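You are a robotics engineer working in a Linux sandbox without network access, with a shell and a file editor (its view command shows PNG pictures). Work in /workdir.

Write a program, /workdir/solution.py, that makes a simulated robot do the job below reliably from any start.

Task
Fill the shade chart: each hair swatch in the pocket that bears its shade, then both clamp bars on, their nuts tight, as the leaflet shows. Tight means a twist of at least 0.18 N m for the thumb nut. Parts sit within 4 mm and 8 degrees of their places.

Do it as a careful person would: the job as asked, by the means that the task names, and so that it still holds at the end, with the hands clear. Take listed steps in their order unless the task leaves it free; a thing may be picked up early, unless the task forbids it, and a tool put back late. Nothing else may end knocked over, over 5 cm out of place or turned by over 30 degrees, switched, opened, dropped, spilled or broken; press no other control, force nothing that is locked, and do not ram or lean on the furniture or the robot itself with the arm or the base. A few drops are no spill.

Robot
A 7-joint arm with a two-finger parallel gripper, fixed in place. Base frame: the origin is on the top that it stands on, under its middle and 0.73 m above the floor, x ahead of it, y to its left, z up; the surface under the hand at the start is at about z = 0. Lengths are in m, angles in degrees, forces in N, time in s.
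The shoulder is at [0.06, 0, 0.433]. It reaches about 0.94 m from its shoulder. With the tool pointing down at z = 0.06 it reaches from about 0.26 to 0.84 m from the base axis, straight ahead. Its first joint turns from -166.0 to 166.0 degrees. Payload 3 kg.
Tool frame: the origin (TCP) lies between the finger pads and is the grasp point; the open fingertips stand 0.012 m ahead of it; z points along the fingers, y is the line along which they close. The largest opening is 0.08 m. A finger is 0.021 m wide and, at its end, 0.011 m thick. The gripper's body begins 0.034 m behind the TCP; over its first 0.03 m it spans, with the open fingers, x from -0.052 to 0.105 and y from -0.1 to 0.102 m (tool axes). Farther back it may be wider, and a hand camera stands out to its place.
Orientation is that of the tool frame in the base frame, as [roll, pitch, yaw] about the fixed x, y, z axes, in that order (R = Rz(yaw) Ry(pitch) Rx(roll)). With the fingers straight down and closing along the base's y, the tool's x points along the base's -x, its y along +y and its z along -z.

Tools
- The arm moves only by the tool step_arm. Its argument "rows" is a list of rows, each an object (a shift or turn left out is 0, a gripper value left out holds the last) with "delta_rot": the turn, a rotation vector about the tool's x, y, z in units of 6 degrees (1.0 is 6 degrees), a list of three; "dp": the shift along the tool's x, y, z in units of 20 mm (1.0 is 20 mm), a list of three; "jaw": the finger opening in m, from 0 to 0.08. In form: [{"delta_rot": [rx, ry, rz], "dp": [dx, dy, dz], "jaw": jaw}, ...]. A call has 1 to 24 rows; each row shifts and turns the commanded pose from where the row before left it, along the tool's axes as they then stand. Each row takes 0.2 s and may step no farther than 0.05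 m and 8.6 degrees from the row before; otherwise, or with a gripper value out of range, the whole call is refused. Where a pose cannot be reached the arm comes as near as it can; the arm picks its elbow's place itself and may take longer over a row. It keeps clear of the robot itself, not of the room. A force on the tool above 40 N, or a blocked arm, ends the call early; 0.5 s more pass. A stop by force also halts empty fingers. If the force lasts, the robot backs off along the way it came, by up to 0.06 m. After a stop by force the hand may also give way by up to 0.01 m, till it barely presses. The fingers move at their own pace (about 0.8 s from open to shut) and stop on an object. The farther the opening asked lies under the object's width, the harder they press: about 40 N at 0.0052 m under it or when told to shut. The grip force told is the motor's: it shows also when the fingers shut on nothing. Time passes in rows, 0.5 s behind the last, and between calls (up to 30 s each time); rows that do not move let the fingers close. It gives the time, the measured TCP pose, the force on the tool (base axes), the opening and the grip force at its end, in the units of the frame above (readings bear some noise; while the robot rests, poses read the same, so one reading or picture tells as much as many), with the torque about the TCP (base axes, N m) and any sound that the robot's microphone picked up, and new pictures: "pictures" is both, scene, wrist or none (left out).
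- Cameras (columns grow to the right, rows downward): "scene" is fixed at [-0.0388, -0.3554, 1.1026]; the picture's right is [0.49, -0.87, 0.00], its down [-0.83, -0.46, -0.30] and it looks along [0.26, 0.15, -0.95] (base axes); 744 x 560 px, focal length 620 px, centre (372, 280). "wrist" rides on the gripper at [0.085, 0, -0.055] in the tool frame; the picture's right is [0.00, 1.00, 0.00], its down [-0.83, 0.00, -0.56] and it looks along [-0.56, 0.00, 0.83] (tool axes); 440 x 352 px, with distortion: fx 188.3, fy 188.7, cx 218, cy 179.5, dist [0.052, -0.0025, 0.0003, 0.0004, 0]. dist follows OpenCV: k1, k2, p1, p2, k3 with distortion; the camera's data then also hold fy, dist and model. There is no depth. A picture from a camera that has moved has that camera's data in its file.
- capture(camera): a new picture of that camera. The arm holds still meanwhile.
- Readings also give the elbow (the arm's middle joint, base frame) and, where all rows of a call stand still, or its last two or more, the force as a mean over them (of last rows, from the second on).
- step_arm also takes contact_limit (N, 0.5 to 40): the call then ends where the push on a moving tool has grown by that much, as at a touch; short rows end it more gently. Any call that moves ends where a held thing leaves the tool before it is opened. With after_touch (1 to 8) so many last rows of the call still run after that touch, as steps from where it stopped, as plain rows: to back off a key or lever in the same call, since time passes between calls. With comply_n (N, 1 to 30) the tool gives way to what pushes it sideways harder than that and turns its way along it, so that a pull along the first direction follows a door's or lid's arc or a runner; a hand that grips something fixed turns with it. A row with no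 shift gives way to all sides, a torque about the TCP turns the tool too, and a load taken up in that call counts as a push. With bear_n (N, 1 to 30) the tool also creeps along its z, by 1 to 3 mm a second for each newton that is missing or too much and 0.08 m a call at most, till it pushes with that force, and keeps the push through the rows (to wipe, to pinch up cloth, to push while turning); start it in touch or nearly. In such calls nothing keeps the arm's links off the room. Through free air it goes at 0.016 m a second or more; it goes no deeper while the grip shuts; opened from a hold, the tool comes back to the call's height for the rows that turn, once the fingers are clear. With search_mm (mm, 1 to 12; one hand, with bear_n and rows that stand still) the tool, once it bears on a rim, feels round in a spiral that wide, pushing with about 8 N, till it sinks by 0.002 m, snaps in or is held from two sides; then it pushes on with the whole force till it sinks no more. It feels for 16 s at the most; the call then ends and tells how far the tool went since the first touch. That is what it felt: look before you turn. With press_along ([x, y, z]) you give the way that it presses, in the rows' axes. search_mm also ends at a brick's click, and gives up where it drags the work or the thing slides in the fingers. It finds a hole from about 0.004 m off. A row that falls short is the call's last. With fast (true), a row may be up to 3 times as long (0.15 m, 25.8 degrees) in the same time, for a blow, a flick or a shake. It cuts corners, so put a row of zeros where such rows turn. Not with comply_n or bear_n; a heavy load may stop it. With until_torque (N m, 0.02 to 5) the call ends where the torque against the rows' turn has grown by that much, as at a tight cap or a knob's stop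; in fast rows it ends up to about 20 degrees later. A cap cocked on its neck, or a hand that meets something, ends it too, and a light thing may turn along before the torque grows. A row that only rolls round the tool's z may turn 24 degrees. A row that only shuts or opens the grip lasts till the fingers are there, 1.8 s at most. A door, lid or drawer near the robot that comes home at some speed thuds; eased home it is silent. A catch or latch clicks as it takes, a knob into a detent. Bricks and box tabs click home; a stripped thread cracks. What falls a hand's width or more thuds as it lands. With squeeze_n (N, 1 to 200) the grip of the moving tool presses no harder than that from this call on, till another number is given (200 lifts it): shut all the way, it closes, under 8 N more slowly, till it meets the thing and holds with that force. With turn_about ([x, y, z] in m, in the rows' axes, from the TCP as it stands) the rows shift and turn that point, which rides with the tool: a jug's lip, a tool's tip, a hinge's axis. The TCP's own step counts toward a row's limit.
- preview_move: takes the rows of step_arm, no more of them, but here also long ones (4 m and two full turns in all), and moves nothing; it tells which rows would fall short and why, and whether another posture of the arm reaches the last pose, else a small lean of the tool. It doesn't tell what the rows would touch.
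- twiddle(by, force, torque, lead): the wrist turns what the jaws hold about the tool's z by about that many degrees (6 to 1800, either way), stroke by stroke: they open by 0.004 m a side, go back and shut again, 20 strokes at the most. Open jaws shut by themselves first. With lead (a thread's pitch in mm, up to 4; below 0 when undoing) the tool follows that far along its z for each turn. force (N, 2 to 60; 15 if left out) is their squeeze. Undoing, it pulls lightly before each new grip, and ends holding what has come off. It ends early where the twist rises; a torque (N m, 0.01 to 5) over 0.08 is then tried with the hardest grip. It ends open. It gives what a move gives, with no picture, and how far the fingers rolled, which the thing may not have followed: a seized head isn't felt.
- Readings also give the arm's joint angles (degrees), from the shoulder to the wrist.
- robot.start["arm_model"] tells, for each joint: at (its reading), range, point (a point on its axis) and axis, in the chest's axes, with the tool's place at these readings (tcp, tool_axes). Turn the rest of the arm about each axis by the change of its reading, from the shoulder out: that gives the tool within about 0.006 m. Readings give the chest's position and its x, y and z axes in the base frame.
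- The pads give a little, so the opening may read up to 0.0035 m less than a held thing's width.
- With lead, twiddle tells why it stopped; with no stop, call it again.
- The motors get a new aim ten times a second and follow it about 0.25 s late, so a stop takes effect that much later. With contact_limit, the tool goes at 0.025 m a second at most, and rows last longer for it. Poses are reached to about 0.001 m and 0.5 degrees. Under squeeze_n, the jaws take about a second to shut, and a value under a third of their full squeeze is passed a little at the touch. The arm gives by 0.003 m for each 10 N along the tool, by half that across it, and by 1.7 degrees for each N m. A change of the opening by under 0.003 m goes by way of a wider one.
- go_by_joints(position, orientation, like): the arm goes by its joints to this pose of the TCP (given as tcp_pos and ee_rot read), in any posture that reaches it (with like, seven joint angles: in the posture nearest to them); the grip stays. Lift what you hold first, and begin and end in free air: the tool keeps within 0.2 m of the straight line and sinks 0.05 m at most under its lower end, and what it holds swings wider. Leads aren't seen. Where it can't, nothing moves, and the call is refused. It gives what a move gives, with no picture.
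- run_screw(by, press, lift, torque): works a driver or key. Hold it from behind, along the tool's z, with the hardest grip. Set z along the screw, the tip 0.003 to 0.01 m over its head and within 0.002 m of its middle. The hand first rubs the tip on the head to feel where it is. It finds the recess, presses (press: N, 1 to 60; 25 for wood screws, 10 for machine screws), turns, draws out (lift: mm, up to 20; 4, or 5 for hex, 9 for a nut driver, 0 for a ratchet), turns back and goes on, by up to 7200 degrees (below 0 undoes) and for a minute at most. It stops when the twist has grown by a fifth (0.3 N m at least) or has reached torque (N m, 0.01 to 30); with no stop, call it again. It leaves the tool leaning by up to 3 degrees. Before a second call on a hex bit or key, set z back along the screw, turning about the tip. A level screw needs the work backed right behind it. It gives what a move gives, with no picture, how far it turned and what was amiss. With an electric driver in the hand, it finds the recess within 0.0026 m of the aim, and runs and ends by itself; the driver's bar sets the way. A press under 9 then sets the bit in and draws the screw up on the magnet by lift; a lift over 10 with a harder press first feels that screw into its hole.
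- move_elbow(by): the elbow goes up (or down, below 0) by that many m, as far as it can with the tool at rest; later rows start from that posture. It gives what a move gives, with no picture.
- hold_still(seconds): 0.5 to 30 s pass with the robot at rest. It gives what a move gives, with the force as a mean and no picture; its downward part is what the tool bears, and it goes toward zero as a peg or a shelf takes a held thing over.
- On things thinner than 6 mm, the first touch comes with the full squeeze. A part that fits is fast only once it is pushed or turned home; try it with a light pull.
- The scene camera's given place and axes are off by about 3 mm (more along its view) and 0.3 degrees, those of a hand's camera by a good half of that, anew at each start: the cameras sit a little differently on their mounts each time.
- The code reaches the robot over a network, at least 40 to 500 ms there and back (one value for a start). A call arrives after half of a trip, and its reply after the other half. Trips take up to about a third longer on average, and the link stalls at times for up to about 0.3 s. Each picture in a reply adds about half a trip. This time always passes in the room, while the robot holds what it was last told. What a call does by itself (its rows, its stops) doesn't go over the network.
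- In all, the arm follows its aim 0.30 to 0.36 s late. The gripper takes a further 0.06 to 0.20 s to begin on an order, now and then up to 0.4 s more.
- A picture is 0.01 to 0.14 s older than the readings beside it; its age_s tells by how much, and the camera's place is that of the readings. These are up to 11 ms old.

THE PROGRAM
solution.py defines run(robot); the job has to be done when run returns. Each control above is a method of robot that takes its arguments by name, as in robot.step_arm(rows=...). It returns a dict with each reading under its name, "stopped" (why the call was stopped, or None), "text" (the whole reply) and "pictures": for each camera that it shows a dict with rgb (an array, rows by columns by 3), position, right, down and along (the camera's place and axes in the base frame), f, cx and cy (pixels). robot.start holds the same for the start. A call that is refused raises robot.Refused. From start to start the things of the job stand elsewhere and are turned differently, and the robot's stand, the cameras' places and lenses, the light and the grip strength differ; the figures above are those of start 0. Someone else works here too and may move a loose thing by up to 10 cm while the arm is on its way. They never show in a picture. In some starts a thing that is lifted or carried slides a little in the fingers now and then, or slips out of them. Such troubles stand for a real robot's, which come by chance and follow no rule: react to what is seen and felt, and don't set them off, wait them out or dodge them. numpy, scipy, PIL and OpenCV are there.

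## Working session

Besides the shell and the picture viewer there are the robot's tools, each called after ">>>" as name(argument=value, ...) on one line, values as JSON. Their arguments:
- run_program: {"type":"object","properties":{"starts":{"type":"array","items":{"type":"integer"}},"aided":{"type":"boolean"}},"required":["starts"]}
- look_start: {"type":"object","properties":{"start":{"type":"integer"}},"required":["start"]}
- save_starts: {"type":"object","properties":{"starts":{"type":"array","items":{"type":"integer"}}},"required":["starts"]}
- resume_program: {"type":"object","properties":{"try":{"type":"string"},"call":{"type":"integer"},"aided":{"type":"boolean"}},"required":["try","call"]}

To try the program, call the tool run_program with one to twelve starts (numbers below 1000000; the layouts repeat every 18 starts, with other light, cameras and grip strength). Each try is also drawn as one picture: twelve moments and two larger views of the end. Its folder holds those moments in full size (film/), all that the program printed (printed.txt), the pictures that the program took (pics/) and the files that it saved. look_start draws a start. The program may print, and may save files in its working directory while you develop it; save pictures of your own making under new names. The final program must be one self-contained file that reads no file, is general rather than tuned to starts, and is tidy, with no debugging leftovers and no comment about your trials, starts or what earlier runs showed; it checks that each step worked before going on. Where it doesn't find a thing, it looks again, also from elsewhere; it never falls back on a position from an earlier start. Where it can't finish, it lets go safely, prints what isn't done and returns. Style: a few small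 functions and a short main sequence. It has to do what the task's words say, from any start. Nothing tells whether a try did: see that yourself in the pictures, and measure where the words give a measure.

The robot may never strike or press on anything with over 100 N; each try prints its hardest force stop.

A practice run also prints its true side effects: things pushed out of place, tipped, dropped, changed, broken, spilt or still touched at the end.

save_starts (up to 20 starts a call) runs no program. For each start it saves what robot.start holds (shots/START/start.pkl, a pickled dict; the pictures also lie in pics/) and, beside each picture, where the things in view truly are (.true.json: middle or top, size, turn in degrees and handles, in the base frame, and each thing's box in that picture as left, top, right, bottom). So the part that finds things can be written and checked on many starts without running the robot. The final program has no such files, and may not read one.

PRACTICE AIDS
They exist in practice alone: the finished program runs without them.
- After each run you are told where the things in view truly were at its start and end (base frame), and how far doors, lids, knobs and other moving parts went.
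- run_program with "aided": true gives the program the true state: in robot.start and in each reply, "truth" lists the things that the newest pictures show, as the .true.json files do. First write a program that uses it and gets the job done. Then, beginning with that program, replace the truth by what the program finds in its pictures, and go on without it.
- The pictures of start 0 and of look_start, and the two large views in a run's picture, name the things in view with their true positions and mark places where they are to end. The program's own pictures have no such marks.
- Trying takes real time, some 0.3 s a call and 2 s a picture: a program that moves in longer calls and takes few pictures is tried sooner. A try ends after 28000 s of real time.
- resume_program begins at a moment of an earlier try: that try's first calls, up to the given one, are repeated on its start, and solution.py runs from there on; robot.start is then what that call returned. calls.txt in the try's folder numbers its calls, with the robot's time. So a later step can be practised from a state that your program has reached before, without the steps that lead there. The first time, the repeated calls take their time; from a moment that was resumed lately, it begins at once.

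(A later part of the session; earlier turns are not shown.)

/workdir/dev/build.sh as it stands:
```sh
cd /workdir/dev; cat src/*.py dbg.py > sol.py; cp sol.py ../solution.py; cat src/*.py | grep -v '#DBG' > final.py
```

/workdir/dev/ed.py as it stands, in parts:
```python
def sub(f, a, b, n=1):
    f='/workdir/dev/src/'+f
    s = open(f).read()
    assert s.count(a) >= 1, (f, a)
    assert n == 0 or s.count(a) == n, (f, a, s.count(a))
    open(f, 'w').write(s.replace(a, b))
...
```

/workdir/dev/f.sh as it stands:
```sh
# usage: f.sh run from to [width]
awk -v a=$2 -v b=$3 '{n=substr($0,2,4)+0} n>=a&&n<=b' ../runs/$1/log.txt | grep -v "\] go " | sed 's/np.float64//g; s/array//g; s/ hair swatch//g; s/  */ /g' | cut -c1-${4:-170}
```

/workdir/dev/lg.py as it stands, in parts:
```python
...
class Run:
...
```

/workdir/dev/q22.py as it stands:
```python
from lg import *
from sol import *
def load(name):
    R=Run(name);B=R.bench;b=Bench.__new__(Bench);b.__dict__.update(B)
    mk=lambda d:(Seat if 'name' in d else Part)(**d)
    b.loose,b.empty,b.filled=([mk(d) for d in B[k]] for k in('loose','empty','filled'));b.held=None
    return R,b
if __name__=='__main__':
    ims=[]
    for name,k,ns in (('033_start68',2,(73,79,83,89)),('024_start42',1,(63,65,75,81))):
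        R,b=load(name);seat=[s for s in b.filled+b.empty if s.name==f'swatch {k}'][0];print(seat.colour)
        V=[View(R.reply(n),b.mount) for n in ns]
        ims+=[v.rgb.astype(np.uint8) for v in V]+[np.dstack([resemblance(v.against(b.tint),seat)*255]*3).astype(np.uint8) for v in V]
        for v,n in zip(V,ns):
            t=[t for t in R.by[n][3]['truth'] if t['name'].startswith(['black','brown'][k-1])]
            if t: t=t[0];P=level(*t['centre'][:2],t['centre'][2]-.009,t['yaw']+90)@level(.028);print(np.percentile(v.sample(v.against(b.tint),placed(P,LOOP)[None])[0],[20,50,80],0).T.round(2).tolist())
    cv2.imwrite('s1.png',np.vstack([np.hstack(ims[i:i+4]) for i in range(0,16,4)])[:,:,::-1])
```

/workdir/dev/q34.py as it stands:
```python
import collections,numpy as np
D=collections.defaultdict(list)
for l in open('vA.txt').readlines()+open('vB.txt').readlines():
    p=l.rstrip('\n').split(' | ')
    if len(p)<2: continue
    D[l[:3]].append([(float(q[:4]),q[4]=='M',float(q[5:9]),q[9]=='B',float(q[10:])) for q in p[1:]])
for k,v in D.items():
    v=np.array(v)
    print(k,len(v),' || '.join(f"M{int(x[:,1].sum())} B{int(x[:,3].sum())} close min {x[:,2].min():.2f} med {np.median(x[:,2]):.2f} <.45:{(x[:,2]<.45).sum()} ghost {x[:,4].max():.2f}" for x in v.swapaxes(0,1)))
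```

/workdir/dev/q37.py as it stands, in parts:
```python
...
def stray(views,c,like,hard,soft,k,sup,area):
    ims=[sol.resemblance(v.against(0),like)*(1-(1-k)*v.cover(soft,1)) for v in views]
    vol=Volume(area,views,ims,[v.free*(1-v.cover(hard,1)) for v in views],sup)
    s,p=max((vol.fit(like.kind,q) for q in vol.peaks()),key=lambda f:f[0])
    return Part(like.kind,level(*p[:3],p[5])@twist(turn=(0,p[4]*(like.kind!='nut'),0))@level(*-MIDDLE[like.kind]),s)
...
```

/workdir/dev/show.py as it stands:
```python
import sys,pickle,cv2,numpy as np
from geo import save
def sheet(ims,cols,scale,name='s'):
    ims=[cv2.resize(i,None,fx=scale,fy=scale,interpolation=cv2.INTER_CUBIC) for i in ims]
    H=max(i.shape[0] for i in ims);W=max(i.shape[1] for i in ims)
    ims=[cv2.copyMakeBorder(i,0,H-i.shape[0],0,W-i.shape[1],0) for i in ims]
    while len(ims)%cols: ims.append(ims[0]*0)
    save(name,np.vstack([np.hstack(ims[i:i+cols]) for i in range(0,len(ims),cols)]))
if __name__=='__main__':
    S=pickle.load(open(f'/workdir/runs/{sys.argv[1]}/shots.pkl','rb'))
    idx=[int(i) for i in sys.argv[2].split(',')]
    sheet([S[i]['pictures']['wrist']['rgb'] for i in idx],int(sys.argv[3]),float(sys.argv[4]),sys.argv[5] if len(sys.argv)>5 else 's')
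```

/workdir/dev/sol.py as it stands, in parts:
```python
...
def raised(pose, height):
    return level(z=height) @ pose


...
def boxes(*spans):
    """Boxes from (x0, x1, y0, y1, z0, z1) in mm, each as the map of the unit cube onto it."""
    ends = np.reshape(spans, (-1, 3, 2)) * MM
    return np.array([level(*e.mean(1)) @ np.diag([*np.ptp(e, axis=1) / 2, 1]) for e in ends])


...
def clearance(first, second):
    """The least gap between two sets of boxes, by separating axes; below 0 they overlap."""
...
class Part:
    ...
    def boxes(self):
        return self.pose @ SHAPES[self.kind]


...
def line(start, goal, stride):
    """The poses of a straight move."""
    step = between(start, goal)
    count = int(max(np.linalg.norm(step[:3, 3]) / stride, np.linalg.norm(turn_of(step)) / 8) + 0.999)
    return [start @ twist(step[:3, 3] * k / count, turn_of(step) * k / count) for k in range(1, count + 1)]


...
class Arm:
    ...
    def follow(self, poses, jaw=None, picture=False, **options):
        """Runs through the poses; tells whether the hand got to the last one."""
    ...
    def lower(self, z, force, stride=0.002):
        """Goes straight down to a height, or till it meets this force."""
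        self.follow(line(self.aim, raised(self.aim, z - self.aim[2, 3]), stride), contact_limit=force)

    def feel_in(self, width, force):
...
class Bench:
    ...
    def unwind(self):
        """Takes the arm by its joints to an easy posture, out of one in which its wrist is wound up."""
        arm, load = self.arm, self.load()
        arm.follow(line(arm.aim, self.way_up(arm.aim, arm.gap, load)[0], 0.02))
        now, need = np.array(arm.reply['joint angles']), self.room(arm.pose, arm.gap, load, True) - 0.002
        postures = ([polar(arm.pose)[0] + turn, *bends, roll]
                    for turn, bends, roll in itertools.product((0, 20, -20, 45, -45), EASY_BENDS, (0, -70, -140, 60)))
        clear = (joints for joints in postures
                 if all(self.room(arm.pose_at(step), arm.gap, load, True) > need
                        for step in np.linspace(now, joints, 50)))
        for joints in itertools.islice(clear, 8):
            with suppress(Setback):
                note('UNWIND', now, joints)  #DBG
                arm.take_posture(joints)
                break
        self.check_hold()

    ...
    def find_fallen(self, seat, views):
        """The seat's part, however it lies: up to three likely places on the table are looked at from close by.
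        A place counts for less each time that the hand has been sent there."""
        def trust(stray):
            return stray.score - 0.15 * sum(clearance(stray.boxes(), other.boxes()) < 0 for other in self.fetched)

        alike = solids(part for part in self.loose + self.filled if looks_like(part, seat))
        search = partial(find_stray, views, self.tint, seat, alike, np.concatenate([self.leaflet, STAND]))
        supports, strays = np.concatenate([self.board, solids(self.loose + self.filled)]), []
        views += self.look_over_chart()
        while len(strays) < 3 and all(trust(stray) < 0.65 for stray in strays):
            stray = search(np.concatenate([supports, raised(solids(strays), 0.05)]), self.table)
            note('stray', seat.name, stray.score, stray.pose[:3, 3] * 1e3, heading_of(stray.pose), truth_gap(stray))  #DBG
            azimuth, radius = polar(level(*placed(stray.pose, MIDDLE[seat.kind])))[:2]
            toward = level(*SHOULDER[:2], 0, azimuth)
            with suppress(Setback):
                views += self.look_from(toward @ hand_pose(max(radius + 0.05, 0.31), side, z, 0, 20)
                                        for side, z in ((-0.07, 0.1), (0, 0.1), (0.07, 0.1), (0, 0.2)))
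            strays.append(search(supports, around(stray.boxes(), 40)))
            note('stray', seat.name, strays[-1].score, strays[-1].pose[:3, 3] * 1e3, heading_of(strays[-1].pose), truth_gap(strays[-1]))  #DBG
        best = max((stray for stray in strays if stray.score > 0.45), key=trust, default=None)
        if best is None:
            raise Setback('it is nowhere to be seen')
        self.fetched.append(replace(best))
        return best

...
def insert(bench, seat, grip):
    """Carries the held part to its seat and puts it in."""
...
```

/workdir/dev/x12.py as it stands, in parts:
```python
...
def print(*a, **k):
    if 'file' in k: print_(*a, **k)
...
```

```bash
cd /workdir/dev; grep -n "PREVIEW\|SETBACK\|UNWIND" ../runs/040_start118/log.txt | cut -c1-260 | head -40; echo; sh f.sh 040_start118 68 100; cat lg.py
```

```text
50:[  81  153.7] PREVIEW would fall short: row 9, 10, 11, 12, 13 (row 9: joint 5, 6 at its end (1 is at the shoulder); short by 0.004 m and 7.0 degrees; another posture of the arm reaches the last pose)
51:[  82  153.7] PREVIEW would fall short: row 4, 5, 6, 7, 8, 9, 10, 11, 12 (row 4: joint 5, 6 at its end (1 is at the shoulder); short by 0.029 m and 6.0 degrees; another posture of the arm reaches the last pose)
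52:[  83  153.7] PREVIEW would fall short: row 4, 5, 6, 7, 8, 9, 10, 11, 12 (row 4: joint 5, 6 at its end (1 is at the shoulder); short by 0.004 m and 1.0 degrees; another posture of the arm reaches the last pose)
53:[  84  153.7] PREVIEW would fall short: row 4, 5, 6, 7, 8, 9, 10, 11, 12 (row 4: joint 5, 6 at its end (1 is at the shoulder); short by 0.041 m and 8.0 degrees; another posture of the arm reaches the last pose)
54:[  85  153.7] PREVIEW would fall short: row 4, 5, 6, 7, 8, 9, 10, 11, 12 (row 4: joint 5, 6 at its end (1 is at the shoulder); short by 0.016 m and 5.0 degrees; another posture of the arm reaches the last pose)
55:[  86  153.7] PREVIEW would fall short: row 4, 5, 6, 7, 8, 9, 10, 11, 12, 13 (row 4: joint 5, 6 at its end (1 is at the shoulder); short by 0.042 m and 7.0 degrees; another posture of the arm reaches the last pose)
56:[  87  153.7] PREVIEW would fall short: row 4, 5, 6, 7, 8, 9, 10, 11, 12 (row 4: joint 5, 6 at its end (1 is at the shoulder); short by 0.036 m and 7.0 degrees; another posture of the arm reaches the last pose)
57:[  88  153.7] PREVIEW would fall short: row 9, 10, 11, 12, 13 (row 9: joint 5, 6 at its end (1 is at the shoulder); short by 0.004 m and 7.0 degrees; another posture of the arm reaches the last pose)
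58:[  89  157.7] UNWIND [  31.    42.1   -8.3  143.8 -126.1  -30.3  -15.8] [np.float64(54.52961538694948), -8, 0, 152, 0, 36, 0]
59:[  90  157.7] UNWIND [  31.    42.1   -8.3  143.8 -126.1  -30.3  -15.8] [np.float64(54.52961538694948), -8, 0, 152, 0, 36, -70]
60:[  91  157.7] UNWIND [  31.    42.1   -8.3  143.8 -126.1  -30.3  -15.8] [np.float64(54.52961538694948), -8, 0, 152, 0, 36, -140]
61:[  92  157.7] UNWIND [  31.    42.1   -8.3  143.8 -126.1  -30.3  -15.8] [np.float64(54.52961538694948), -8, 0, 152, 0, 36, 60]
62:[  93  157.7] UNWIND [  31.    42.1   -8.3  143.8 -126.1  -30.3  -15.8] [np.float64(54.52961538694948), -22, 0, 156, 0, 46, 0]
63:[  94  157.7] UNWIND [  31.    42.1   -8.3  143.8 -126.1  -30.3  -15.8] [np.float64(54.52961538694948), -22, 0, 156, 0, 46, -70]
64:[  95  157.7] UNWIND [  31.    42.1   -8.3  143.8 -126.1  -30.3  -15.8] [np.float64(54.52961538694948), -22, 0, 156, 0, 46, -140]
65:[  96  157.7] UNWIND [  31.    42.1   -8.3  143.8 -126.1  -30.3  -15.8] [np.float64(54.52961538694948), -22, 0, 156, 0, 46, 60]
105:[ 158  281.9] SETBACK swatch 6 it does not lie where it was seen
179:[ 266  489.1] PREVIEW would fall short: row 22 (row 22: the arm would meet the robot's body; short by 0.005 m and 0.0 degrees; another posture of the arm reaches the last pose)
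180:[ 267  489.1] PREVIEW would fall short: row 22 (row 22: the arm would meet the robot's body; short by 0.005 m and 0.0 degrees; another posture of the arm reaches the last pose)
181:[ 268  489.1] PREVIEW would fall short: row 22 (row 22: the arm would meet the robot's body; short by 0.005 m and 0.0 degrees; another posture of the arm reaches the last pose)
182:[ 269  489.1] PREVIEW would fall short: row 22 (row 22: the arm would meet the robot's body; short by 0.005 m and 0.0 degrees; another posture of the arm reaches the last pose)
183:[ 270  489.1] PREVIEW would fall short: row 22 (row 22: the arm would meet the robot's body; short by 0.005 m and 0.0 degrees; another posture of the arm reaches the last pose)
184:[ 271  489.1] PREVIEW would fall short: row 22 (row 22: the arm would meet the robot's body; short by 0.005 m and 0.0 degrees; another posture of the arm reaches the last pose)
185:[ 272  489.1] PREVIEW would fall short: row 22 (row 22: the arm would meet the robot's body; short by 0.005 m and 0.0 degrees; another posture of the arm reaches the last pose)
186:[ 273  489.1] PREVIEW would fall short: row 22 (row 22: the arm would meet the robot's body; short by 0.006 m and 0.0 degrees; another posture of the arm reaches the last pose)
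187:[ 274  499.0] UNWIND [  85.6   28.8  -24.5  158.1  -67.   -12.5 -111.8] [np.float64(73.64106243689942), -8, 0, 152, 0, 36, 0]
188:[ 276  504.1] PREVIEW would fall short: row 17 (row 17: the arm would meet the robot's body; short by 0.011 m and 0.0 degrees; no clear posture reaches the last pose from here; it does with the tool turned by [-15.0, -1.0,
189:[ 276  504.1] SETBACK swatch 11 the arm cannot reach there

[ 68 130.2] lowered [0.32 0.12 0.1 ] [-1.8, 0.0, 6.8]
[ 71 134.8] sits 0.9217 0.9217
[ 71 134.8] ===== swatch 3
[ 73 138.0] seen swatch [233.98 173.94] -15.5 0.9887 None
[ 73 138.0] move swatch 39 True
[ 80 153.7] gripped 0.0269
[ 81 153.7] PREVIEW would fall short: row 9, 10, 11, 12, 13 (row 9: joint 5, 6 at its end (1 is at the shoulder); short by 0.004 m and 7.0 degrees; another posture of the
[ 82 153.7] PREVIEW would fall short: row 4, 5, 6, 7, 8, 9, 10, 11, 12 (row 4: joint 5, 6 at its end (1 is at the shoulder); short by 0.029 m and 6.0 degrees; another pos
[ 83 153.7] PREVIEW would fall short: row 4, 5, 6, 7, 8, 9, 10, 11, 12 (row 4: joint 5, 6 at its end (1 is at the shoulder); short by 0.004 m and 1.0 degrees; another pos
[ 84 153.7] PREVIEW would fall short: row 4, 5, 6, 7, 8, 9, 10, 11, 12 (row 4: joint 5, 6 at its end (1 is at the shoulder); short by 0.041 m and 8.0 degrees; another pos
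[ 85 153.7] PREVIEW would fall short: row 4, 5, 6, 7, 8, 9, 10, 11, 12 (row 4: joint 5, 6 at its end (1 is at the shoulder); short by 0.016 m and 5.0 degrees; another pos
[ 86 153.7] PREVIEW would fall short: row 4, 5, 6, 7, 8, 9, 10, 11, 12, 13 (row 4: joint 5, 6 at its end (1 is at the shoulder); short by 0.042 m and 7.0 degrees; another
[ 87 153.7] PREVIEW would fall short: row 4, 5, 6, 7, 8, 9, 10, 11, 12 (row 4: joint 5, 6 at its end (1 is at the shoulder); short by 0.036 m and 7.0 degrees; another pos
[ 88 153.7] PREVIEW would fall short: row 9, 10, 11, 12, 13 (row 9: joint 5, 6 at its end (1 is at the shoulder); short by 0.004 m and 7.0 degrees; another posture of the
[ 89 157.7] UNWIND [ 31. 42.1 -8.3 143.8 -126.1 -30.3 -15.8] [(54.52961538694948), -8, 0, 152, 0, 36, 0]
[ 90 157.7] UNWIND [ 31. 42.1 -8.3 143.8 -126.1 -30.3 -15.8] [(54.52961538694948), -8, 0, 152, 0, 36, -70]
[ 91 157.7] UNWIND [ 31. 42.1 -8.3 143.8 -126.1 -30.3 -15.8] [(54.52961538694948), -8, 0, 152, 0, 36, -140]
[ 92 157.7] UNWIND [ 31. 42.1 -8.3 143.8 -126.1 -30.3 -15.8] [(54.52961538694948), -8, 0, 152, 0, 36, 60]
[ 93 157.7] UNWIND [ 31. 42.1 -8.3 143.8 -126.1 -30.3 -15.8] [(54.52961538694948), -22, 0, 156, 0, 46, 0]
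[ 94 157.7] UNWIND [ 31. 42.1 -8.3 143.8 -126.1 -30.3 -15.8] [(54.52961538694948), -22, 0, 156, 0, 46, -70]
[ 95 157.7] UNWIND [ 31. 42.1 -8.3 143.8 -126.1 -30.3 -15.8] [(54.52961538694948), -22, 0, 156, 0, 46, -140]
[ 96 157.7] UNWIND [ 31. 42.1 -8.3 143.8 -126.1 -30.3 -15.8] [(54.52961538694948), -22, 0, 156, 0, 46, 60]
import pickle,glob,cv2,numpy as np,sys
from show import sheet
class Run:
    def __init__(s,name):
        s.dir=glob.glob(f'/workdir/runs/{name}*')[0] if not name.startswith('/') else name
        d=pickle.load(open(s.dir+'/log.pkl','rb'));s.log=d['log'];s.bench=d['bench']
        files=sorted(glob.glob(s.dir+'/pics/*_wrist.png'),key=lambda f:int(f.split('/')[-1].split('_')[0]))
        P=[e for e in s.log if e[3].get('pictures') and 'wrist' in e[3]['pictures']]
        files=files[len(files)-len(P):]
        s.files={e[0]:f for e,f in zip(P,files)};s.by={e[0]:e for e in s.log}
    def reply(s,n):
        r=s.by[n][3]
        if n in s.files: r['pictures']['wrist']['rgb']=cv2.imread(s.files[n])[:,:,::-1].copy()
        return r
    def rgb(s,n): return s.reply(n)['pictures']['wrist']['rgb']
    def calls(s,a,b):
        for n,name,k,r in s.log:
            if a<=n<=b and name!='preview_move':
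                print(n,r['clock'],name,len(k.get('rows',[])),{x:y for x,y in k.items() if x not in('rows','press_along')},r['tcp_pos'],r['ee_rot'],r['wrist_force'],r['ft_torque'],r['finger_gap'],r['gripper_force'],(r['stopped'] or '')[:60],[l for l in r['text'].split('\n') if not l.startswith(('clock','tcp','ee_','wrist','ft_','finger','gripper','joint','elbow','chest','stopped','picture','truth'))])

def newleaf(B):
    import sol
    F=B['leaflet'][0].copy();F[:3,:3]/=np.linalg.norm(F[:3,:3],axis=0)
    return F@sol.level(z=-.1415)@sol.twist(turn=(0,-20,0))@sol.LEAFLET
if __name__=='__main__':
    R=Run(sys.argv[1])
    if sys.argv[2]=='calls': R.calls(int(sys.argv[3]),int(sys.argv[4]))
    elif sys.argv[2]=='list': print(list(R.files))
    else:
        ims=[R.rgb(int(n)).copy() for n in sys.argv[2].split(',')]
        if len(sys.argv)>5:
            x0,y0,x1,y1=map(int,sys.argv[5].split(','));ims=[i[y0:y1,x0:x1].copy() for i in ims]
        sheet(ims,int(sys.argv[3]),float(sys.argv[4]),'s1')
```

```bash
cd /workdir/dev; python - <<'E'
from lg import *
R=Run('040_start119')
for n,name,k,c in R.log:
    if c.get('stopped') and 'force' in str(c['stopped']) and '40' in str(c['stopped']): print(n,name,{a:b for a,b in k.items() if a!='rows'},len(k.get('rows',[])),c['stopped'],c['wrist_force'],c['tcp_pos'])
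E
grep -n "twist" ../runs/040_start11*/log.txt | awk '{print $1,$NF}' | tail -30 | tr '\n' ' '; grep -n "felt\|SETBACK\|=====" ../runs/040_start119/log.txt | cut -c1-200 | tail -22
```

```text
285 step_arm {'contact_limit': 10} 17 stopped in row 17: the force on the tool passed its limit at 40 N (the readings are from after the stop); the commanded pose is now the measured one [0.0, -0.4, -0.8] [0.3711, 0.0287, 0.0478]
../runs/040_start118/log.txt:281:[ 0.18 ../runs/040_start118/log.txt:282:[ 0.14 ../runs/040_start118/log.txt:283:[ 0.15 ../runs/040_start118/log.txt:284:[ 0.18 ../runs/040_start118/log.txt:285:[ 0.21 ../runs/040_start118/log.txt:286:[ 0.2 ../runs/040_start118/log.txt:287:[ 0.23 ../runs/040_start118/log.txt:288:[ 0.34 ../runs/040_start118/log.txt:289:[ 0.31 ../runs/040_start118/log.txt:321:[ 0.09 ../runs/040_start118/log.txt:322:[ 0.27 ../runs/040_start118/log.txt:323:[ 0.3 ../runs/040_start118/log.txt:324:[ 0.38 ../runs/040_start118/log.txt:325:[ 0.44 ../runs/040_start119/log.txt:231:[ 0.1 ../runs/040_start119/log.txt:232:[ 0.13 ../runs/040_start119/log.txt:233:[ 0.15 ../runs/040_start119/log.txt:234:[ 0.19 ../runs/040_start119/log.txt:235:[ 0.26 ../runs/040_start119/log.txt:236:[ 0.4 ../runs/040_start119/log.txt:237:[ 0.36 ../runs/040_start119/log.txt:264:[ 0.16 ../runs/040_start119/log.txt:265:[ 0.17 ../runs/040_start119/log.txt:266:[ 0.14 ../runs/040_start119/log.txt:267:[ 0.21 ../runs/040_start119/log.txt:268:[ 0.21 ../runs/040_start119/log.txt:269:[ 0.14 ../runs/040_start119/log.txt:270:[ 0.24 ../runs/040_start119/log.txt:271:[ 0.31 ../runs/040_start119/log.txt:272:[ 0.3 14:[  28   51.0] ===== swatch 1
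30:[  54  130.2] felt [ 1.03  0.2  -0.2 ] None
33:[  57  135.0] ===== swatch 2
51:[  85  196.5] ===== swatch 3
63:[ 100  224.8] ===== swatch 4
75:[ 117  255.7] ===== swatch 5
87:[ 133  286.6] ===== swatch 6
99:[ 150  323.1] ===== swatch 7
111:[ 167  355.1] ===== swatch 8
123:[ 183  381.8] ===== swatch 9
141:[ 211  438.5] ===== swatch 10
153:[ 227  469.3] ===== swatch 11
165:[ 244  503.1] ===== swatch 12
184:[ 273  554.6] ===== far bar
196:[ 288  589.9] ===== near bar
208:[ 303  624.3] ===== far nut
239:[ 357  794.6] ===== near nut
```

```bash
cd /workdir/dev; sh f.sh 040_start118 96 118; python lg.py 040_start118 calls 72 104 | cut -c1-330; python - <<'E'
from lg import *
R=Run('040_start118')
for n,name,k,c in R.log:
    if 72<=n<=104 and name!='preview_move': print(n,name,c['joint angles'],c['elbow'])
print([n for n in range(85,100) if n not in R.by])
E
```

```text
[ 96 157.7] UNWIND [ 31. 42.1 -8.3 143.8 -126.1 -30.3 -15.8] [(54.52961538694948), -22, 0, 156, 0, 46, 60]
[ 106 188.5] seen swatch [233.81 242.75] 51.625 0.9852 None
[ 106 188.5] grip 0 20.0 0.013 0.03
[ 112 197.1] gripped 0.0167
[ 112 197.1] slide 0.9 None
[ 115 204.2] carried 0.0166 0.8876 0.8876
[ 118 210.1] lowered [ 0.44 0.48 -0.1 ] [0.2, -0.6, 0.0]
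73 138.0 step_arm 11 {'pictures': 'wrist'} [0.2745, 0.1644, 0.0997] [-180.0, -15.1, 165.0] [0.1, 0.0, -0.3] [0.0, 0.01, 0.0] 0.022 0.0  []
75 145.9 step_arm 24 {} [0.2221, 0.2117, 0.0888] [-179.7, 25.2, -35.0] [-0.1, 0.9, -0.9] [0.01, 0.01, -0.01] 0.0359 0.0  []
76 148.3 step_arm 8 {} [0.1925, 0.1874, 0.0371] [-179.9, 30.0, -15.6] [0.3, -0.1, -0.8] [-0.01, -0.01, 0.03] 0.0359 0.1  []
77 149.6 step_arm 2 {} [0.1924, 0.1851, 0.0366] [-179.9, 30.0, -15.6] [0.0, 0.5, -0.5] [0.0, 0.01, -0.05] 0.0359 0.0  []
78 150.8 step_arm 2 {} [0.1923, 0.1853, 0.0365] [-179.9, 30.0, -15.6] [0.2, -0.4, -0.7] [0.0, 0.02, 0.01] 0.0359 0.1  []
79 152.3 step_arm 4 {'contact_limit': 5} [0.1913, 0.1855, 0.0191] [-179.9, 30.0, -15.6] [-0.5, 0.0, 0.0] [0.0, -0.02, 0.02] 0.0359 0.1  []
80 153.7 step_arm 2 {'squeeze_n': 200, 'pictures': 'wrist'} [0.1912, 0.1854, 0.0191] [-179.9, 30.0, -15.6] [1.2, -0.4, 0.2] [-0.06, -0.01, 0.02] 0.0269 35.0  ['mean force: [-0.09, -0.03, 0.15]']
89 157.7 step_arm 4 {} [0.1921, 0.1854, 0.0878] [-180.0, 30.0, -15.6] [-0.9, 0.1, -0.6] [0.02, 0.02, 0.01] 0.0269 35.5  []
97 164.1 go_by_joints 0 {'position': [0.2801323834833076, 0.30918400121281986, 0.34262298573392697], 'orientation': [-179.99721740333146, -0.0017321991539464923, 174.52317368082217], 'like': [np.float64(54.52961538694948), -22, 0, 156, 0, 46, 60]} [0.2799, 0.3095, 0.3425] [-180.0, 0.3, 174.7] [-0.8, -1.3, 0.6] [0.0, 0.01, -0.01]
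99 170.0 step_arm 24 {} [0.2576, 0.2737, 0.1612] [-179.9, 21.9, -14.6] [-0.6, 1.0, 0.8] [0.02, -0.01, 0.0] 0.0268 35.1  []
100 173.6 step_arm 14 {} [0.2088, 0.2072, 0.045] [-179.5, 30.1, 53.9] [0.1, 0.0, 0.6] [-0.04, -0.01, 0.0] 0.0269 35.3  []
101 177.4 step_arm 15 {'contact_limit': 3} [0.2087, 0.207, 0.019] [-179.5, 30.1, 53.8] [0.0, -0.5, 0.7] [-0.02, 0.02, 0.02] 0.0268 34.8 stopped in row 15: the force on the tool changed by as much  []
102 178.8 step_arm 2 {} [0.2087, 0.207, 0.0189] [-179.5, 30.1, 53.9] [-0.5, -1.1, -0.2] [0.0, -0.01, 0.0] 0.0306 0.2  ['mean force: [-0.25, 0.0, 0.12]']
104 184.8 step_arm 24 {} [0.2495, 0.2627, 0.0985] [-179.8, -6.7, -91.4] [0.3, 0.3, 0.8] [0.04, 0.0, -0.01] 0.0306 0.1  []
73 step_arm [2.6, 20.4, 28.0, 167.3, 13.3, 5.4, 31.6] [0.2329, 0.0474, 0.7021]
75 step_arm [20.5, 38.2, -1.4, 148.2, -111.4, -23.0, -15.5] [0.3053, 0.0906, 0.6312]
76 step_arm [25.9, 51.2, -4.2, 138.9, -122.9, -25.7, -20.8] [0.3301, 0.1267, 0.5658]
77 step_arm [25.4, 51.3, -4.1, 139.1, -122.9, -25.4, -21.2] [0.3319, 0.1237, 0.5692]
78 step_arm [25.4, 51.3, -4.1, 139.1, -122.9, -25.4, -21.2] [0.3331, 0.1233, 0.5692]
79 step_arm [23.9, 54.4, -3.0, 137.4, -121.8, -23.9, -23.0] [0.3415, 0.1188, 0.5497]
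80 step_arm [23.9, 54.4, -2.9, 137.4, -121.8, -23.8, -23.0] [0.341, 0.1171, 0.5506]
89 step_arm [31.0, 42.1, -8.3, 143.8, -126.1, -30.3, -15.8] [0.2996, 0.1303, 0.6139]
97 go_by_joints [53.3, -22.1, 1.5, 156.1, 0.4, 45.8, 59.6] [0.0321, -0.0323, 0.7567]
99 step_arm [83.9, 10.1, -31.6, 156.4, 49.2, 34.4, -158.8] [0.1163, 0.1189, 0.7335]
100 step_arm [73.0, 33.0, -12.0, 152.7, 24.0, 27.0, -197.1] [0.1462, 0.2218, 0.6543]
101 step_arm [64.8, 37.8, -5.8, 150.6, 17.5, 22.8, -192.6] [0.1782, 0.231, 0.6304]
102 step_arm [64.8, 37.8, -5.8, 150.6, 17.6, 22.8, -192.6] [0.1782, 0.231, 0.6304]
104 step_arm [94.0, 25.4, -23.8, 157.2, 53.4, 9.7, -70.3] [0.0796, 0.2049, 0.6856]
[90, 91, 92, 93, 94, 95, 96]
```

```bash
cd /workdir/dev; sh f.sh 040_start119 273 303; python lg.py 040_start119 calls 276 302 | cut -c1-300; sh f.sh 040_start119 28 57
```

```text
[ 273 554.6] gone []
[ 273 554.6] ===== far bar
[ 275 561.7] seen bar [ 258.51 -212.3 ] -12.45 0.9336 None
[ 275 561.7] grip 10 30.0 0.06 0.028
[ 280 570.7] gripped 0.0146
[ 280 570.7] slide -1.3 None
[ 282 576.2] carried 0.0146 0.7029 0.7429
[ 285 583.6] lowered [ 0.37 0.38 -0.3 ] [0.0, -0.4, -0.8]
[ 288 589.9] ends [[1.0, 0.0], [1.0, 0.0]]
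[ 288 589.9] ===== near bar
[ 290 593.1] seen bar [345.13 177.53] -9.0 0.9786 None
[ 290 593.1] grip 10 30.0 0.06 0.028
[ 297 608.1] gripped 0.0148
[ 297 608.1] slide -0.0 None
[ 299 613.7] carried 0.0148 0.6394 0.6403
[ 300 618.4] lowered [-0.04 0.5 -0.7 ] [0.3, -0.2, -0.1]
[ 303 624.3] ends [[1.0, 0.0], [1.0, 0.0]]
[ 303 624.3] ===== far nut
277 566.1 step_arm 8 {} [0.3163, -0.2255, 0.0363] [-179.7, -30.0, 167.5] [-0.5, 0.0, 0.4] [-0.01, 0.0, -0.04] 0.0277 0.1  []
278 567.4 step_arm 2 {} [0.3173, -0.2251, 0.0354] [-179.7, -30.0, 167.5] [0.7, -0.8, -0.3] [0.03, 0.01, -0.03] 0.0277 0.1  []
279 569.3 step_arm 4 {'contact_limit': 5} [0.318, -0.2251, 0.019] [-179.8, -30.0, 167.4] [0.7, -0.5, -0.3] [0.02, 0.07, -0.01] 0.0277 0.0 stopped in row 4: the force on the tool changed by as much a []
280 570.7 step_arm 2 {'squeeze_n': 200, 'pictures': 'wrist'} [0.3181, -0.2251, 0.0191] [-179.8, -30.0, 167.5] [0.2, 0.0, 0.7] [0.07, 0.2, 0.02] 0.0146 39.2  ['mean force: [-0.1, 0.09, -0.02]']
282 576.2 step_arm 20 {'pictures': 'wrist'} [0.3691, 0.0286, 0.08] [-179.9, -29.9, -100.5] [0.2, 0.1, -0.4] [0.03, -0.03, -0.04] 0.0146 39.2  []
283 577.6 step_arm 2 {} [0.3711, 0.0287, 0.0807] [-179.8, -29.9, -100.5] [0.2, -0.1, -0.8] [0.04, -0.01, -0.05] 0.0146 39.0  []
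284 578.9 step_arm 2 {} [0.3709, 0.0287, 0.0797] [-179.8, -29.9, -100.5] [-0.8, -0.5, 0.0] [0.03, -0.02, 0.02] 0.0146 38.5  []
285 583.6 step_arm 17 {'contact_limit': 10} [0.3711, 0.0287, 0.0478] [-179.8, -30.1, -100.5] [0.0, -0.4, -0.8] [0.04, -0.01, 0.0] 0.0146 39.2 stopped in row 17: the force on the tool passed its limit at ['stops so far: 1, the hardest at 40 N']
286 585.3 step_arm 2 {} [0.3711, 0.0286, 0.0478] [-179.8, -30.0, -100.5] [0.7, -0.1, -0.1] [-0.03, 0.0, 0.0] 0.0187 0.1  ['mean force: [0.07, 0.08, -0.06]', 'stops so far: 1, the hardest at 40 N']
288 589.9 step_arm 17 {'pictures': 'wrist'} [0.367, -0.0343, 0.1691] [180.0, -20.1, 169.7] [0.1, 0.0, 0.1] [0.01, -0.01, -0.02] 0.0187 0.1  ['stops so far: 1, the hardest at 40 N']
290 593.1 step_arm 9 {'pictures': 'wrist'} [0.3841, 0.1706, 0.1001] [-180.0, -15.2, 171.1] [0.5, -0.5, -1.0] [0.02, -0.02, 0.0] 0.0187 0.0  ['stops so far: 1, the hardest at 40 N']
292 600.5 step_arm 24 {} [0.2865, 0.1868, 0.086] [180.0, -29.9, -9.9] [0.1, 0.7, -0.4] [-0.02, 0.01, -0.01] 0.0281 0.1  ['stops so far: 1, the hardest at 40 N']
293 602.3 step_arm 5 {} [0.2855, 0.1864, 0.0354] [-180.0, -29.9, -9.2] [0.9, 0.2, 1.1] [-0.01, 0.0, 0.03] 0.0281 0.1  ['stops so far: 1, the hardest at 40 N']
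294 603.6 step_arm 2 {} [0.2866, 0.1867, 0.0355] [-180.0, -29.9, -9.2] [-0.4, -0.4, 0.4] [-0.03, 0.04, 0.02] 0.0281 0.0  ['stops so far: 1, the hardest at 40 N']
295 604.8 step_arm 2 {} [0.2863, 0.1877, 0.0353] [-180.0, -29.9, -9.2] [-0.1, 0.2, 0.4] [-0.03, 0.01, -0.03] 0.0281 0.0  ['stops so far: 1, the hardest at 40 N']
296 606.5 step_arm 4 {'contact_limit': 5} [0.2861, 0.1872, 0.0185] [-180.0, -30.0, -9.3] [0.6, 0.6, 0.5] [-0.03, 0.04, 0.02] 0.0281 0.1  ['stops so far: 1, the hardest at 40 N']
297 608.1 step_arm 2 {'squeeze_n': 200, 'pictures': 'wrist'} [0.2859, 0.1872, 0.0186] [180.0, -29.9, -9.2] [0.0, -0.4, -0.2] [0.04, 0.03, -0.02] 0.0148 39.2  ['mean force: [0.12, 0.13, 0.44]', 'stops so far: 1, the hardest at 40 N']
299 613.7 step_arm 20 {'pictures': 'wrist'} [0.267, 0.0462, 0.0797] [-180.0, -29.9, -100.5] [0.0, 0.7, -0.8] [0.05, -0.03, 0.0] 0.0148 39.1  ['stops so far: 1, the hardest at 40 N']
300 618.4 step_arm 17 {'contact_limit': 10} [0.2672, 0.0465, 0.0469] [-180.0, -29.9, -100.4] [0.3, -0.2, -0.1] [-0.03, 0.0, -0.01] 0.0148 39.1 stopped in row 17: the force on the tool changed by as much  ['stops so far: 1, the hardest at 40 N']
301 619.6 step_arm 2 {} [0.2673, 0.0464, 0.0468] [-180.0, -30.0, -100.5] [-1.0, 0.2, 0.9] [0.02, 0.0, -0.03] 0.0189 0.0  ['mean force: [0.13, -0.05, 0.44]', 'stops so far: 1, the hardest at 40 N']
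[ 28 51.0] chart [307.99 -22.46] -10.3667 0.8543 6
[ 28 51.0] ===== swatch 1
[ 30 64.0] seen swatch [420.16 193.91] -13.5 0.9718 None
[ 30 64.0] move swatch 10 True
[ 36 76.3] gripped 0.0683
[ 42 92.4] seen swatch [402. 249.65] 39.125 0.941 None
[ 42 92.4] grip 0 20.0 0.013 0.03
[ 48 101.8] gripped 0.0169
[ 48 101.8] slide 1.5 None
[ 50 106.5] carried 0.0169 0.9925 0.9925
[ 53 112.8] lowered [ 0.77 -0.05 2.1 ] [1.5, -1.2, -0.6]
[ 54 130.2] felt [ 1.03 0.2 -0.2 ] None
[ 57 135.0] sits 0.9135 0.9135
[ 57 135.0] ===== swatch 2
```

```bash
cd /workdir/dev; for r in 80 87 83; do echo == $r; grep -n "DROP" ../runs/038_start$r/log.txt | tail -1; grep "stray\|SETBACK\|fetch\|RECOVER\|gripped" ../runs/038_start$r/log.txt | tail -34 | sed 's/np.float64//g; s/array//g; s/ hair swatch//g; s/  */ /g' | cut -c1-150; done
```

```text
== 80
363:[ 619 1393.6] DROP 14 23
[1066 2386.6] gripped 0.0167
[1074 2404.2] SETBACK swatch 5 it is not to be seen
[1074 2404.2] RECOVER swatch 5 3
[1099 2456.2] stray swatch 5 0.4937 [347.48 -70.55 47.65] 108.1638 ('cream', ([-5.6, -1.9]), (120.2))
[1107 2471.3] stray swatch 5 0.4458 [348.4 -68.68 46.65] 106.1191 ('cream', ([-5.1, 0.1]), (118.1))
[1107 2471.3] stray swatch 5 0.2899 [ 299.42 -203.82 27.93] -2.1178 ('grey', ([7.4, 1.9]), (3.9))
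[1115 2489.6] stray swatch 5 0.2896 [ 234.33 -194.99 8.36] 176.119 ('grey', ([-58.2, 3.9]), (-177.9))
[1115 2489.6] stray swatch 5 0.184 [274.55 113.1 15.7 ] 87.3187 ('black', ([-111.1, 13.9]), (97.3))
[1124 2509.0] stray swatch 5 0.2081 [263.66 9.58 8.08] -95.1334 ('gold', ([-102.5, -11.2]), (-86.1))
[1124 2509.0] SETBACK in recover swatch 5 it is nowhere to be seen
[1162 2589.3] stray swatch 5 0.463 [347.48 -70.54 47.62] 108.0493 ('cream', ([-5.6, -1.9]), (120.0))
[1170 2605.2] stray swatch 5 0.4482 [350.14 -67.92 43.57] 102.2608 ('cream', ([-3.6, 1.2]), (114.3))
[1170 2605.2] stray swatch 5 0.3159 [ 299.51 -196.9 35.4 ] 1.9478 ('grey', ([6.8, 8.8]), (7.9))
[1178 2625.1] stray swatch 5 0.2846 [ 294.93 -222.99 -3.41] -29.4108 ('grey', ([ 5. , -17.6]), (-23.4))
[1178 2625.1] stray swatch 5 0.1868 [274.18 84.18 19.73] 102.2795 ('black', ([-106.5, -14.7]), (112.3))
[1186 2645.2] stray swatch 5 0.1893 [278.37 82.83 17.88] 72.5956 ('black', ([-102.1, -15.3]), (82.6))
[1186 2645.2] SETBACK in recover swatch 5 it is nowhere to be seen
[1244 2764.2] stray swatch 5 0.453 [347.62 -70.49 47.51] 107.8684 ('cream', ([-5.5, -1.8]), (119.9))
[1252 2781.6] stray swatch 5 0.4364 [348.2 -68.88 47.22] 106.8076 ('cream', ([-5.3, -0.2]), (118.8))
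[1252 2781.6] stray swatch 5 0.3424 [ 299.75 -196.64 33.33] 2.8057 ('grey', ([7. , 9.1]), (8.8))
[1260 2804.4] stray swatch 5 0.295 [ 297.44 -191.88 37.64] 9.2121 ('grey', ([ 4.2, 13.6]), (15.2))
[1260 2804.4] stray swatch 5 0.1833 [259.67 -94.26 51.46] -76.5036 ('orange', ([-87.3, 35. ]), (-66.5))
[1268 2829.5] stray swatch 5 0.2315 [258.42 -96.36 47.25] -79.5735 ('orange', ([-88.2, 32.7]), (-69.6))
[1268 2829.5] SETBACK in recover swatch 5 it is nowhere to be seen
[1323 2947.9] stray swatch 5 0.436 [348.04 -70.51 47.71] 107.4551 ('cream', ([-5.1, -1.8]), (119.5))
[1331 2966.5] stray swatch 5 0.4364 [349.7 -68. 43. ] 104.6158 ('cream', ([-4., 1.]), (116.6))
[1331 2966.5] stray swatch 5 0.3395 [ 293.34 -223.04 -0.77] -31.5037 ('grey', ([ 3.4, -17.9]), (-25.5))
[1339 2991.3] stray swatch 5 0.3098 [ 297.58 -220.73 4.41] -24.0223 ('grey', ([ 7.4, -15.1]), (-18.0))
[1339 2991.3] stray swatch 5 0.178 [388.15 70.41 24.63] -19.6624 ('black', ([ 8.2, -8.4]), (-9.7))
[1347 3018.5] stray swatch 5 0.2263 [385.26 66. 30.46] -28.972 ('black', ([ 6.1, -13.3]), (-19.0))
[1347 3018.5] SETBACK in recover swatch 5 it is nowhere to be seen
[1347 3018.5] RECOVERED swatch 5 None
[1347 3018.5] SETBACK swatch 5 it is not to be seen
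[1347 3018.5] RECOVER swatch 5 4
== 87
284:[ 481 1073.3] DROP 13 20
[ 860 1946.7] stray swatch 1 0.4004 [348.8 -8.23 39.95] -161.1604 ('brown', ([-27.4, 16. ]), (-153.2))
[ 869 1964.3] stray swatch 1 0.3333 [356.06 -11.89 47.14] -154.9309 ('brown', ([-19.7, 13.4]), (-146.9))
[ 869 1964.3] stray swatch 1 0.3813 [369.12 140.44 14.7 ] 25.448 ('black', ([-0.1, 3.1]), (5.4))
[ 878 1986.0] stray swatch 1 0.3538 [367.71 141.52 12.18] 28.8321 ('black', ([-1.1, 4.6]), (8.8))
[ 878 1986.0] stray swatch 1 0.3315 [513.54 115.22 36.86] -141.6168 ('black', ([126.9, -70. ]), (-161.6))
[ 880 1999.8] stray swatch 1 0.2698 [538.87 186.09 53.63] 111.3074 ('blue', ([ 22.7, -121. ]), (94.3))
[ 880 1999.8] SETBACK in recover swatch 1 it is nowhere to be seen
[ 918 2080.0] stray swatch 1 0.3782 [348.39 -6.73 41.33] -164.4412 ('brown', ([-28. , 17.4]), (-156.4))
[ 926 2098.3] stray swatch 1 0.3236 [354.44 -14.73 38.08] -150.8535 ('brown', ([-20.9, 10.4]), (-142.9))
[ 926 2098.3] stray swatch 1 0.3605 [369.13 140.4 14.56] 25.4221 ('black', ([-0.1, 3.1]), (5.4))
[ 936 2123.2] stray swatch 1 0.3475 [368.72 142.1 11.64] 33.1952 ('black', ([0.1, 4.8]), (13.2))
[ 936 2123.2] stray swatch 1 0.3127 [513.31 115.71 38.32] -142.074 ('black', ([126.9, -69.5]), (-162.1))
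[ 938 2140.0] stray swatch 1 0.2527 [567.9 158.9 7.2] 38.5894 ('blue', ([ 42.5, -155.5]), (21.6))
[ 938 2140.0] SETBACK in recover swatch 1 it is nowhere to be seen
[ 991 2260.0] stray swatch 1 0.3456 [368.4 141.31 14.5 ] 28.1393 ('black', ([-0.5, 4.2]), (8.1))
[1001 2284.1] stray swatch 1 0.3306 [368.22 141.36 13.03] 28.7972 ('black', ([-0.7, 4.3]), (8.8))
[1001 2284.1] stray swatch 1 0.3335 [352.33 -10.57 42.64] -157.3738 ('brown', ([-23.6, 14.2]), (-149.4))
[1009 2310.2] stray swatch 1 0.3158 [357.77 -16.55 41.48] -146.6911 ('brown', ([-17.4, 9. ]), (-138.7))
[1009 2310.2] stray swatch 1 0.2692 [517.93 112.47 38.43] -134.6487 ('black', ([130.1, -74.1]), (-154.6))
[1011 2333.2] stray swatch 1 0.2401 [569.3 159.44 7.78] 37.5504 ('blue', ([ 44. , -155.4]), (20.6))
[1011 2333.2] SETBACK in recover swatch 1 it is nowhere to be seen
[1065 2446.7] stray swatch 1 0.3421 [367.41 142.56 14.78] 29.689 ('black', ([-1. , 5.7]), (9.7))
[1074 2467.1] stray swatch 1 0.3528 [367.95 141.28 15.33] 28.4051 ('black', ([-1. , 4.3]), (8.4))
[1074 2467.1] stray swatch 1 0.3431 [354. -11.17 45.41] -154.763 ('brown', ([-21.9, 13.8]), (-146.8))
[1082 2489.3] stray swatch 1 0.3323 [355.45 -15.57 36.43] -148.0803 ('brown', ([-19.8, 9.7]), (-140.1))
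[1082 2489.3] stray swatch 1 0.2764 [514.26 114.85 39.25] -140.4597 ('black', ([127.5, -70.6]), (-160.5))
[1084 2508.3] stray swatch 1 0.2462 [566.76 158.18 6.49] 37.9194 ('blue', ([ 41.2, -155.9]), (20.9))
[1084 2508.3] SETBACK in recover swatch 1 it is nowhere to be seen
[1084 2508.3] RECOVERED swatch 1 None
[1093 2536.2] gripped 0.069
[1104 2559.9] gripped 0.0699
[1116 2585.4] gripped 0.0169
[1124 2600.9] SETBACK swatch 1 it is not to be seen
[1124 2600.9] RECOVER swatch 1 4
== 83
493:[ 756 1613.7] DROP 10 21
[ 643 1376.9] SETBACK far nut it has slipped out of the fingers
[ 643 1376.9] RECOVER far nut 1
[ 655 1397.7] RECOVERED far nut (np.int64(0), ('thumb nut', ([0.9, 0.9]), (130.0)))
[ 663 1423.2] SETBACK far nut the arm did not get there (a joint is at its end)
[ 663 1423.2] RECOVER far nut 2
[ 688 1470.7] stray far nut 0.7542 [452.17 147.5 3.64] 121.9403 ('thumb nut', ([-0.5, -0.2]), (-108.1))
[ 692 1482.8] stray far nut 0.5802 [455.56 147.09 3.06] -13.9578 ('thumb nut', ([-2.4, 2.7]), (116.0))
[ 692 1482.8] stray far nut 0.3549 [332.15 72.72 26.17] -63.9402 ('thumb nut', ([133.9, -44.1]), (66.1))
[ 700 1500.7] stray far nut 0.2291 [359.85 77.96 22.76] 78.4031 ('thumb nut', ([112.1, -26.2]), (-151.6))
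[ 700 1500.7] stray far nut 0.3135 [ 268.11 -187.75 5.86] -0.8037 ('thumb nut', ([-213.6, -62.2]), (80.2))
[ 709 1522.0] stray far nut 0.2952 [ 267.11 -193.4 1.78] -11.2032 ('thumb nut', ([-208.2, -64.1]), (69.8))
[ 709 1522.0] fetch 0 [ 0. 0. 14.] [20.4 0.42 0.02 -4.36 -0. ]
[ 715 1535.9] gripped 0.0255
[ 731 1566.4] RECOVERED far nut (np.int64(0), ('thumb nut', ([0.9, 0.7]), (119.0)))
[ 741 1587.3] gripped 0.0251
[ 755 1613.7] gripped 0.0255
[ 757 1619.3] SETBACK near nut it has slipped out of the fingers
[ 757 1619.3] RECOVER near nut 1
[ 769 1640.2] RECOVERED near nut (np.int64(0), ('thumb nut', ([ 1.4, -1.3]), (-177.0)))
[ 771 1649.3] SETBACK near nut there is no room for the fingers
[ 771 1649.3] RECOVER near nut 2
[ 797 1701.2] stray near nut 0.4333 [429.84 -98.19 6.81] -38.1388 ('thumb nut', ([1. , 2.2]), (144.9))
[ 797 1701.2] stray near nut 0.4485 [429.75 -98. 8.43] -34.9127 ('thumb nut', ([1.1, 2.1]), (148.1))
[ 797 1701.2] stray near nut 0.3726 [358.37 -32.23 58.97] 172.1393 ('thumb nut', ([ 1.6, -0.3]), (-25.9))
[ 805 1725.8] stray near nut 0.3684 [359.65 -31.14 58.59] 90.0864 ('thumb nut', ([ 0.1, -0.9]), (-107.9))
[ 805 1725.8] stray near nut 0.3476 [333.22 77.9 24.74] 9.7911 ('thumb nut', ([ -8.5, -112.8]), (171.8))
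[ 813 1744.4] stray near nut 0.2846 [332.57 80.24 23.68] -131.1293 ('thumb nut', ([ -8.6, -115.2]), (30.9))
[ 813 1744.4] SETBACK in recover near nut it is nowhere to be seen
[ 838 1790.0] RECOVERED near nut (np.int64(0), ('thumb nut', ([1.5, 1. ]), (-177.0)))
[ 840 1804.1] SETBACK near nut there is no room for the fingers
[ 840 1804.1] RECOVER near nut 3
[ 852 1824.5] RECOVERED near nut (np.int64(0), ('thumb nut', ([ 1.3, -0.3]), (-177.0)))
[ 854 1835.0] SETBACK near nut there is no room for the fingers
[ 854 1835.0] RECOVER near nut 4
```

```bash
cd /workdir/dev; python q34.py; cat ed.py; cat vA.txt vB.txt | awk -F'|' '{split($2,a," "); print substr($1,1,3), substr($2,12,4)}' | sort | awk '{s[$1]=s[$1]" "$2} END{for(k in s) print k, s[k]}'
```

```text
red 12 M0 B0 close min 0.71 med 0.88 <.45:0 ghost 0.61 || M0 B2 close min 0.69 med 0.88 <.45:0 ghost 0.62
thu 26 M4 B8 close min 0.14 med 0.69 <.45:4 ghost 0.55 || M4 B8 close min 0.14 med 0.69 <.45:4 ghost 0.55
cla 36 M0 B2 close min 0.74 med 0.87 <.45:0 ghost 0.56 || M0 B2 close min 0.69 med 0.87 <.45:0 ghost 0.19
pin 8 M1 B1 close min 0.00 med 0.89 <.45:1 ghost 0.64 || M1 B2 close min 0.00 med 0.89 <.45:1 ghost 0.75
cre 11 M1 B1 close min 0.56 med 0.81 <.45:0 ghost 0.61 || M1 B1 close min 0.56 med 0.81 <.45:0 ghost 0.61
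gre 10 M1 B2 close min 0.39 med 0.73 <.45:1 ghost 0.56 || M1 B2 close min 0.39 med 0.73 <.45:1 ghost 0.56
bla 11 M0 B0 close min 0.74 med 0.77 <.45:0 ghost 0.55 || M0 B0 close min 0.74 med 0.77 <.45:0 ghost 0.55
bro 11 M0 B2 close min 0.58 med 0.81 <.45:0 ghost 0.42 || M0 B2 close min 0.58 med 0.81 <.45:0 ghost 0.44
def sub(f, a, b, n=1):
    f='/workdir/dev/src/'+f
    s = open(f).read()
    assert s.count(a) >= 1, (f, a)
    assert n == 0 or s.count(a) == n, (f, a, s.count(a))
    open(f, 'w').write(s.replace(a, b))
def cut(f, a, b, new):
    f='/workdir/dev/src/'+f
    s = open(f).read()
    i = s.index(a); j = len(s) if b is None else s.index(b, i)
    open(f, 'w').write(s[:i] + new + s[j:])
A,B,C,D,E='a_model.py b_vision.py c_motion.py d_bench.py e_job.py'.split()
bro  0.36 0.37 0.38 0.38 0.39 0.39 0.39 0.41 0.41 0.41 0.42
gre  0.42 0.42 0.43 0.44 0.44 0.45 0.47 0.48 0.49 0.56
red  0.15 0.16 0.29 0.30 0.31 0.31 0.33 0.34 0.41 0.42 0.42 0.61
bla  0.34 0.35 0.43 0.44 0.49 0.50 0.50 0.51 0.52 0.53 0.55
thu  0.34 0.36 0.36 0.37 0.37 0.37 0.38 0.38 0.38 0.38 0.39 0.39 0.39 0.39 0.39 0.40 0.42 0.43 0.43 0.44 0.44 0.44 0.46 0.48 0.55 0.55
pin  0.39 0.41 0.42 0.43 0.45 0.46 0.46 0.64
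cre  0.26 0.43 0.50 0.57 0.58 0.60 0.60 0.60 0.61 0.61 0.61
cla  0.19 0.25 0.29 0.30 0.31 0.31 0.31 0.33 0.33 0.33 0.33 0.33 0.34 0.34 0.34 0.34 0.35 0.35 0.35 0.37 0.37 0.37 0.39 0.39 0.40 0.41 0.43 0.44 0.44 0.48 0.48 0.48 0.49 0.50 0.51 0.56
```

```bash
cd /workdir/dev; python - <<'E'
from ed import *
sub(D,'''        for joints in itertools.islice(clear, 8):
''','''        for joints in clear:
''')
sub(D,'''        A place counts for less each time that the hand has been sent there."""
''','''        A place counts for less each time that the hand has been sent there, and must match well if it is
        that of a thing which looks alike."""
''')
sub(D,'''        best = max((stray for stray in strays if stray.score > 0.45), key=trust, default=None)
''','''        likely = (stray for stray in strays if stray.score > (0.5 if clearance(stray.boxes(), alike) < 0 else 0.3))
        best = max(likely, key=trust, default=None)
''')
sub(C,'''        """Goes straight down to a height, or till it meets this force."""
        self.follow(line(self.aim, raised(self.aim, z - self.aim[2, 3]), stride), contact_limit=force)
''','''        """Goes straight down to a height, slowly at the last, or till it meets this force."""
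        near, end = (raised(self.aim, min(height - self.aim[2, 3], 0)) for height in (z + 0.004, z))
        self.follow(line(self.aim, near, stride) + line(near, end, 0.001), contact_limit=force)
''')
E
sh build.sh; python - <<'E'
import sys;sys.path.insert(0,'/workdir/dev')
from q22 import *
import sol
R=Run('037_start100')
import glob
for d in sorted(glob.glob('/workdir/runs/03[27]_*')+glob.glob('/workdir/runs/040_*')):
    try: R=Run(d)
    except Exception as e: continue
    for n,name,k,c in R.log:
        if c.get('stopped') and 'passed its limit' in str(c['stopped']): print(d[-12:],n,name,{a:b for a,b in k.items() if a!='rows'},len(k.get('rows',[])),c['stopped'][:70],c['tcp_pos'],c['ee_rot'])
E
```

```text
/032_start60 292 step_arm {'contact_limit': 10} 17 stopped in row 17: the force on the tool passed its limit at 40 N (the [0.2725, 0.0761, 0.0444] [-179.7, -19.7, -100.3]
037_start106 304 step_arm {'contact_limit': 10} 17 stopped in row 17: the force on the tool passed its limit at 40 N (the [0.2926, 0.0469, 0.0461] [-180.0, -20.1, 124.6]
040_start119 285 step_arm {'contact_limit': 10} 17 stopped in row 17: the force on the tool passed its limit at 40 N (the [0.3711, 0.0287, 0.0478] [-179.8, -30.1, -100.5]
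```

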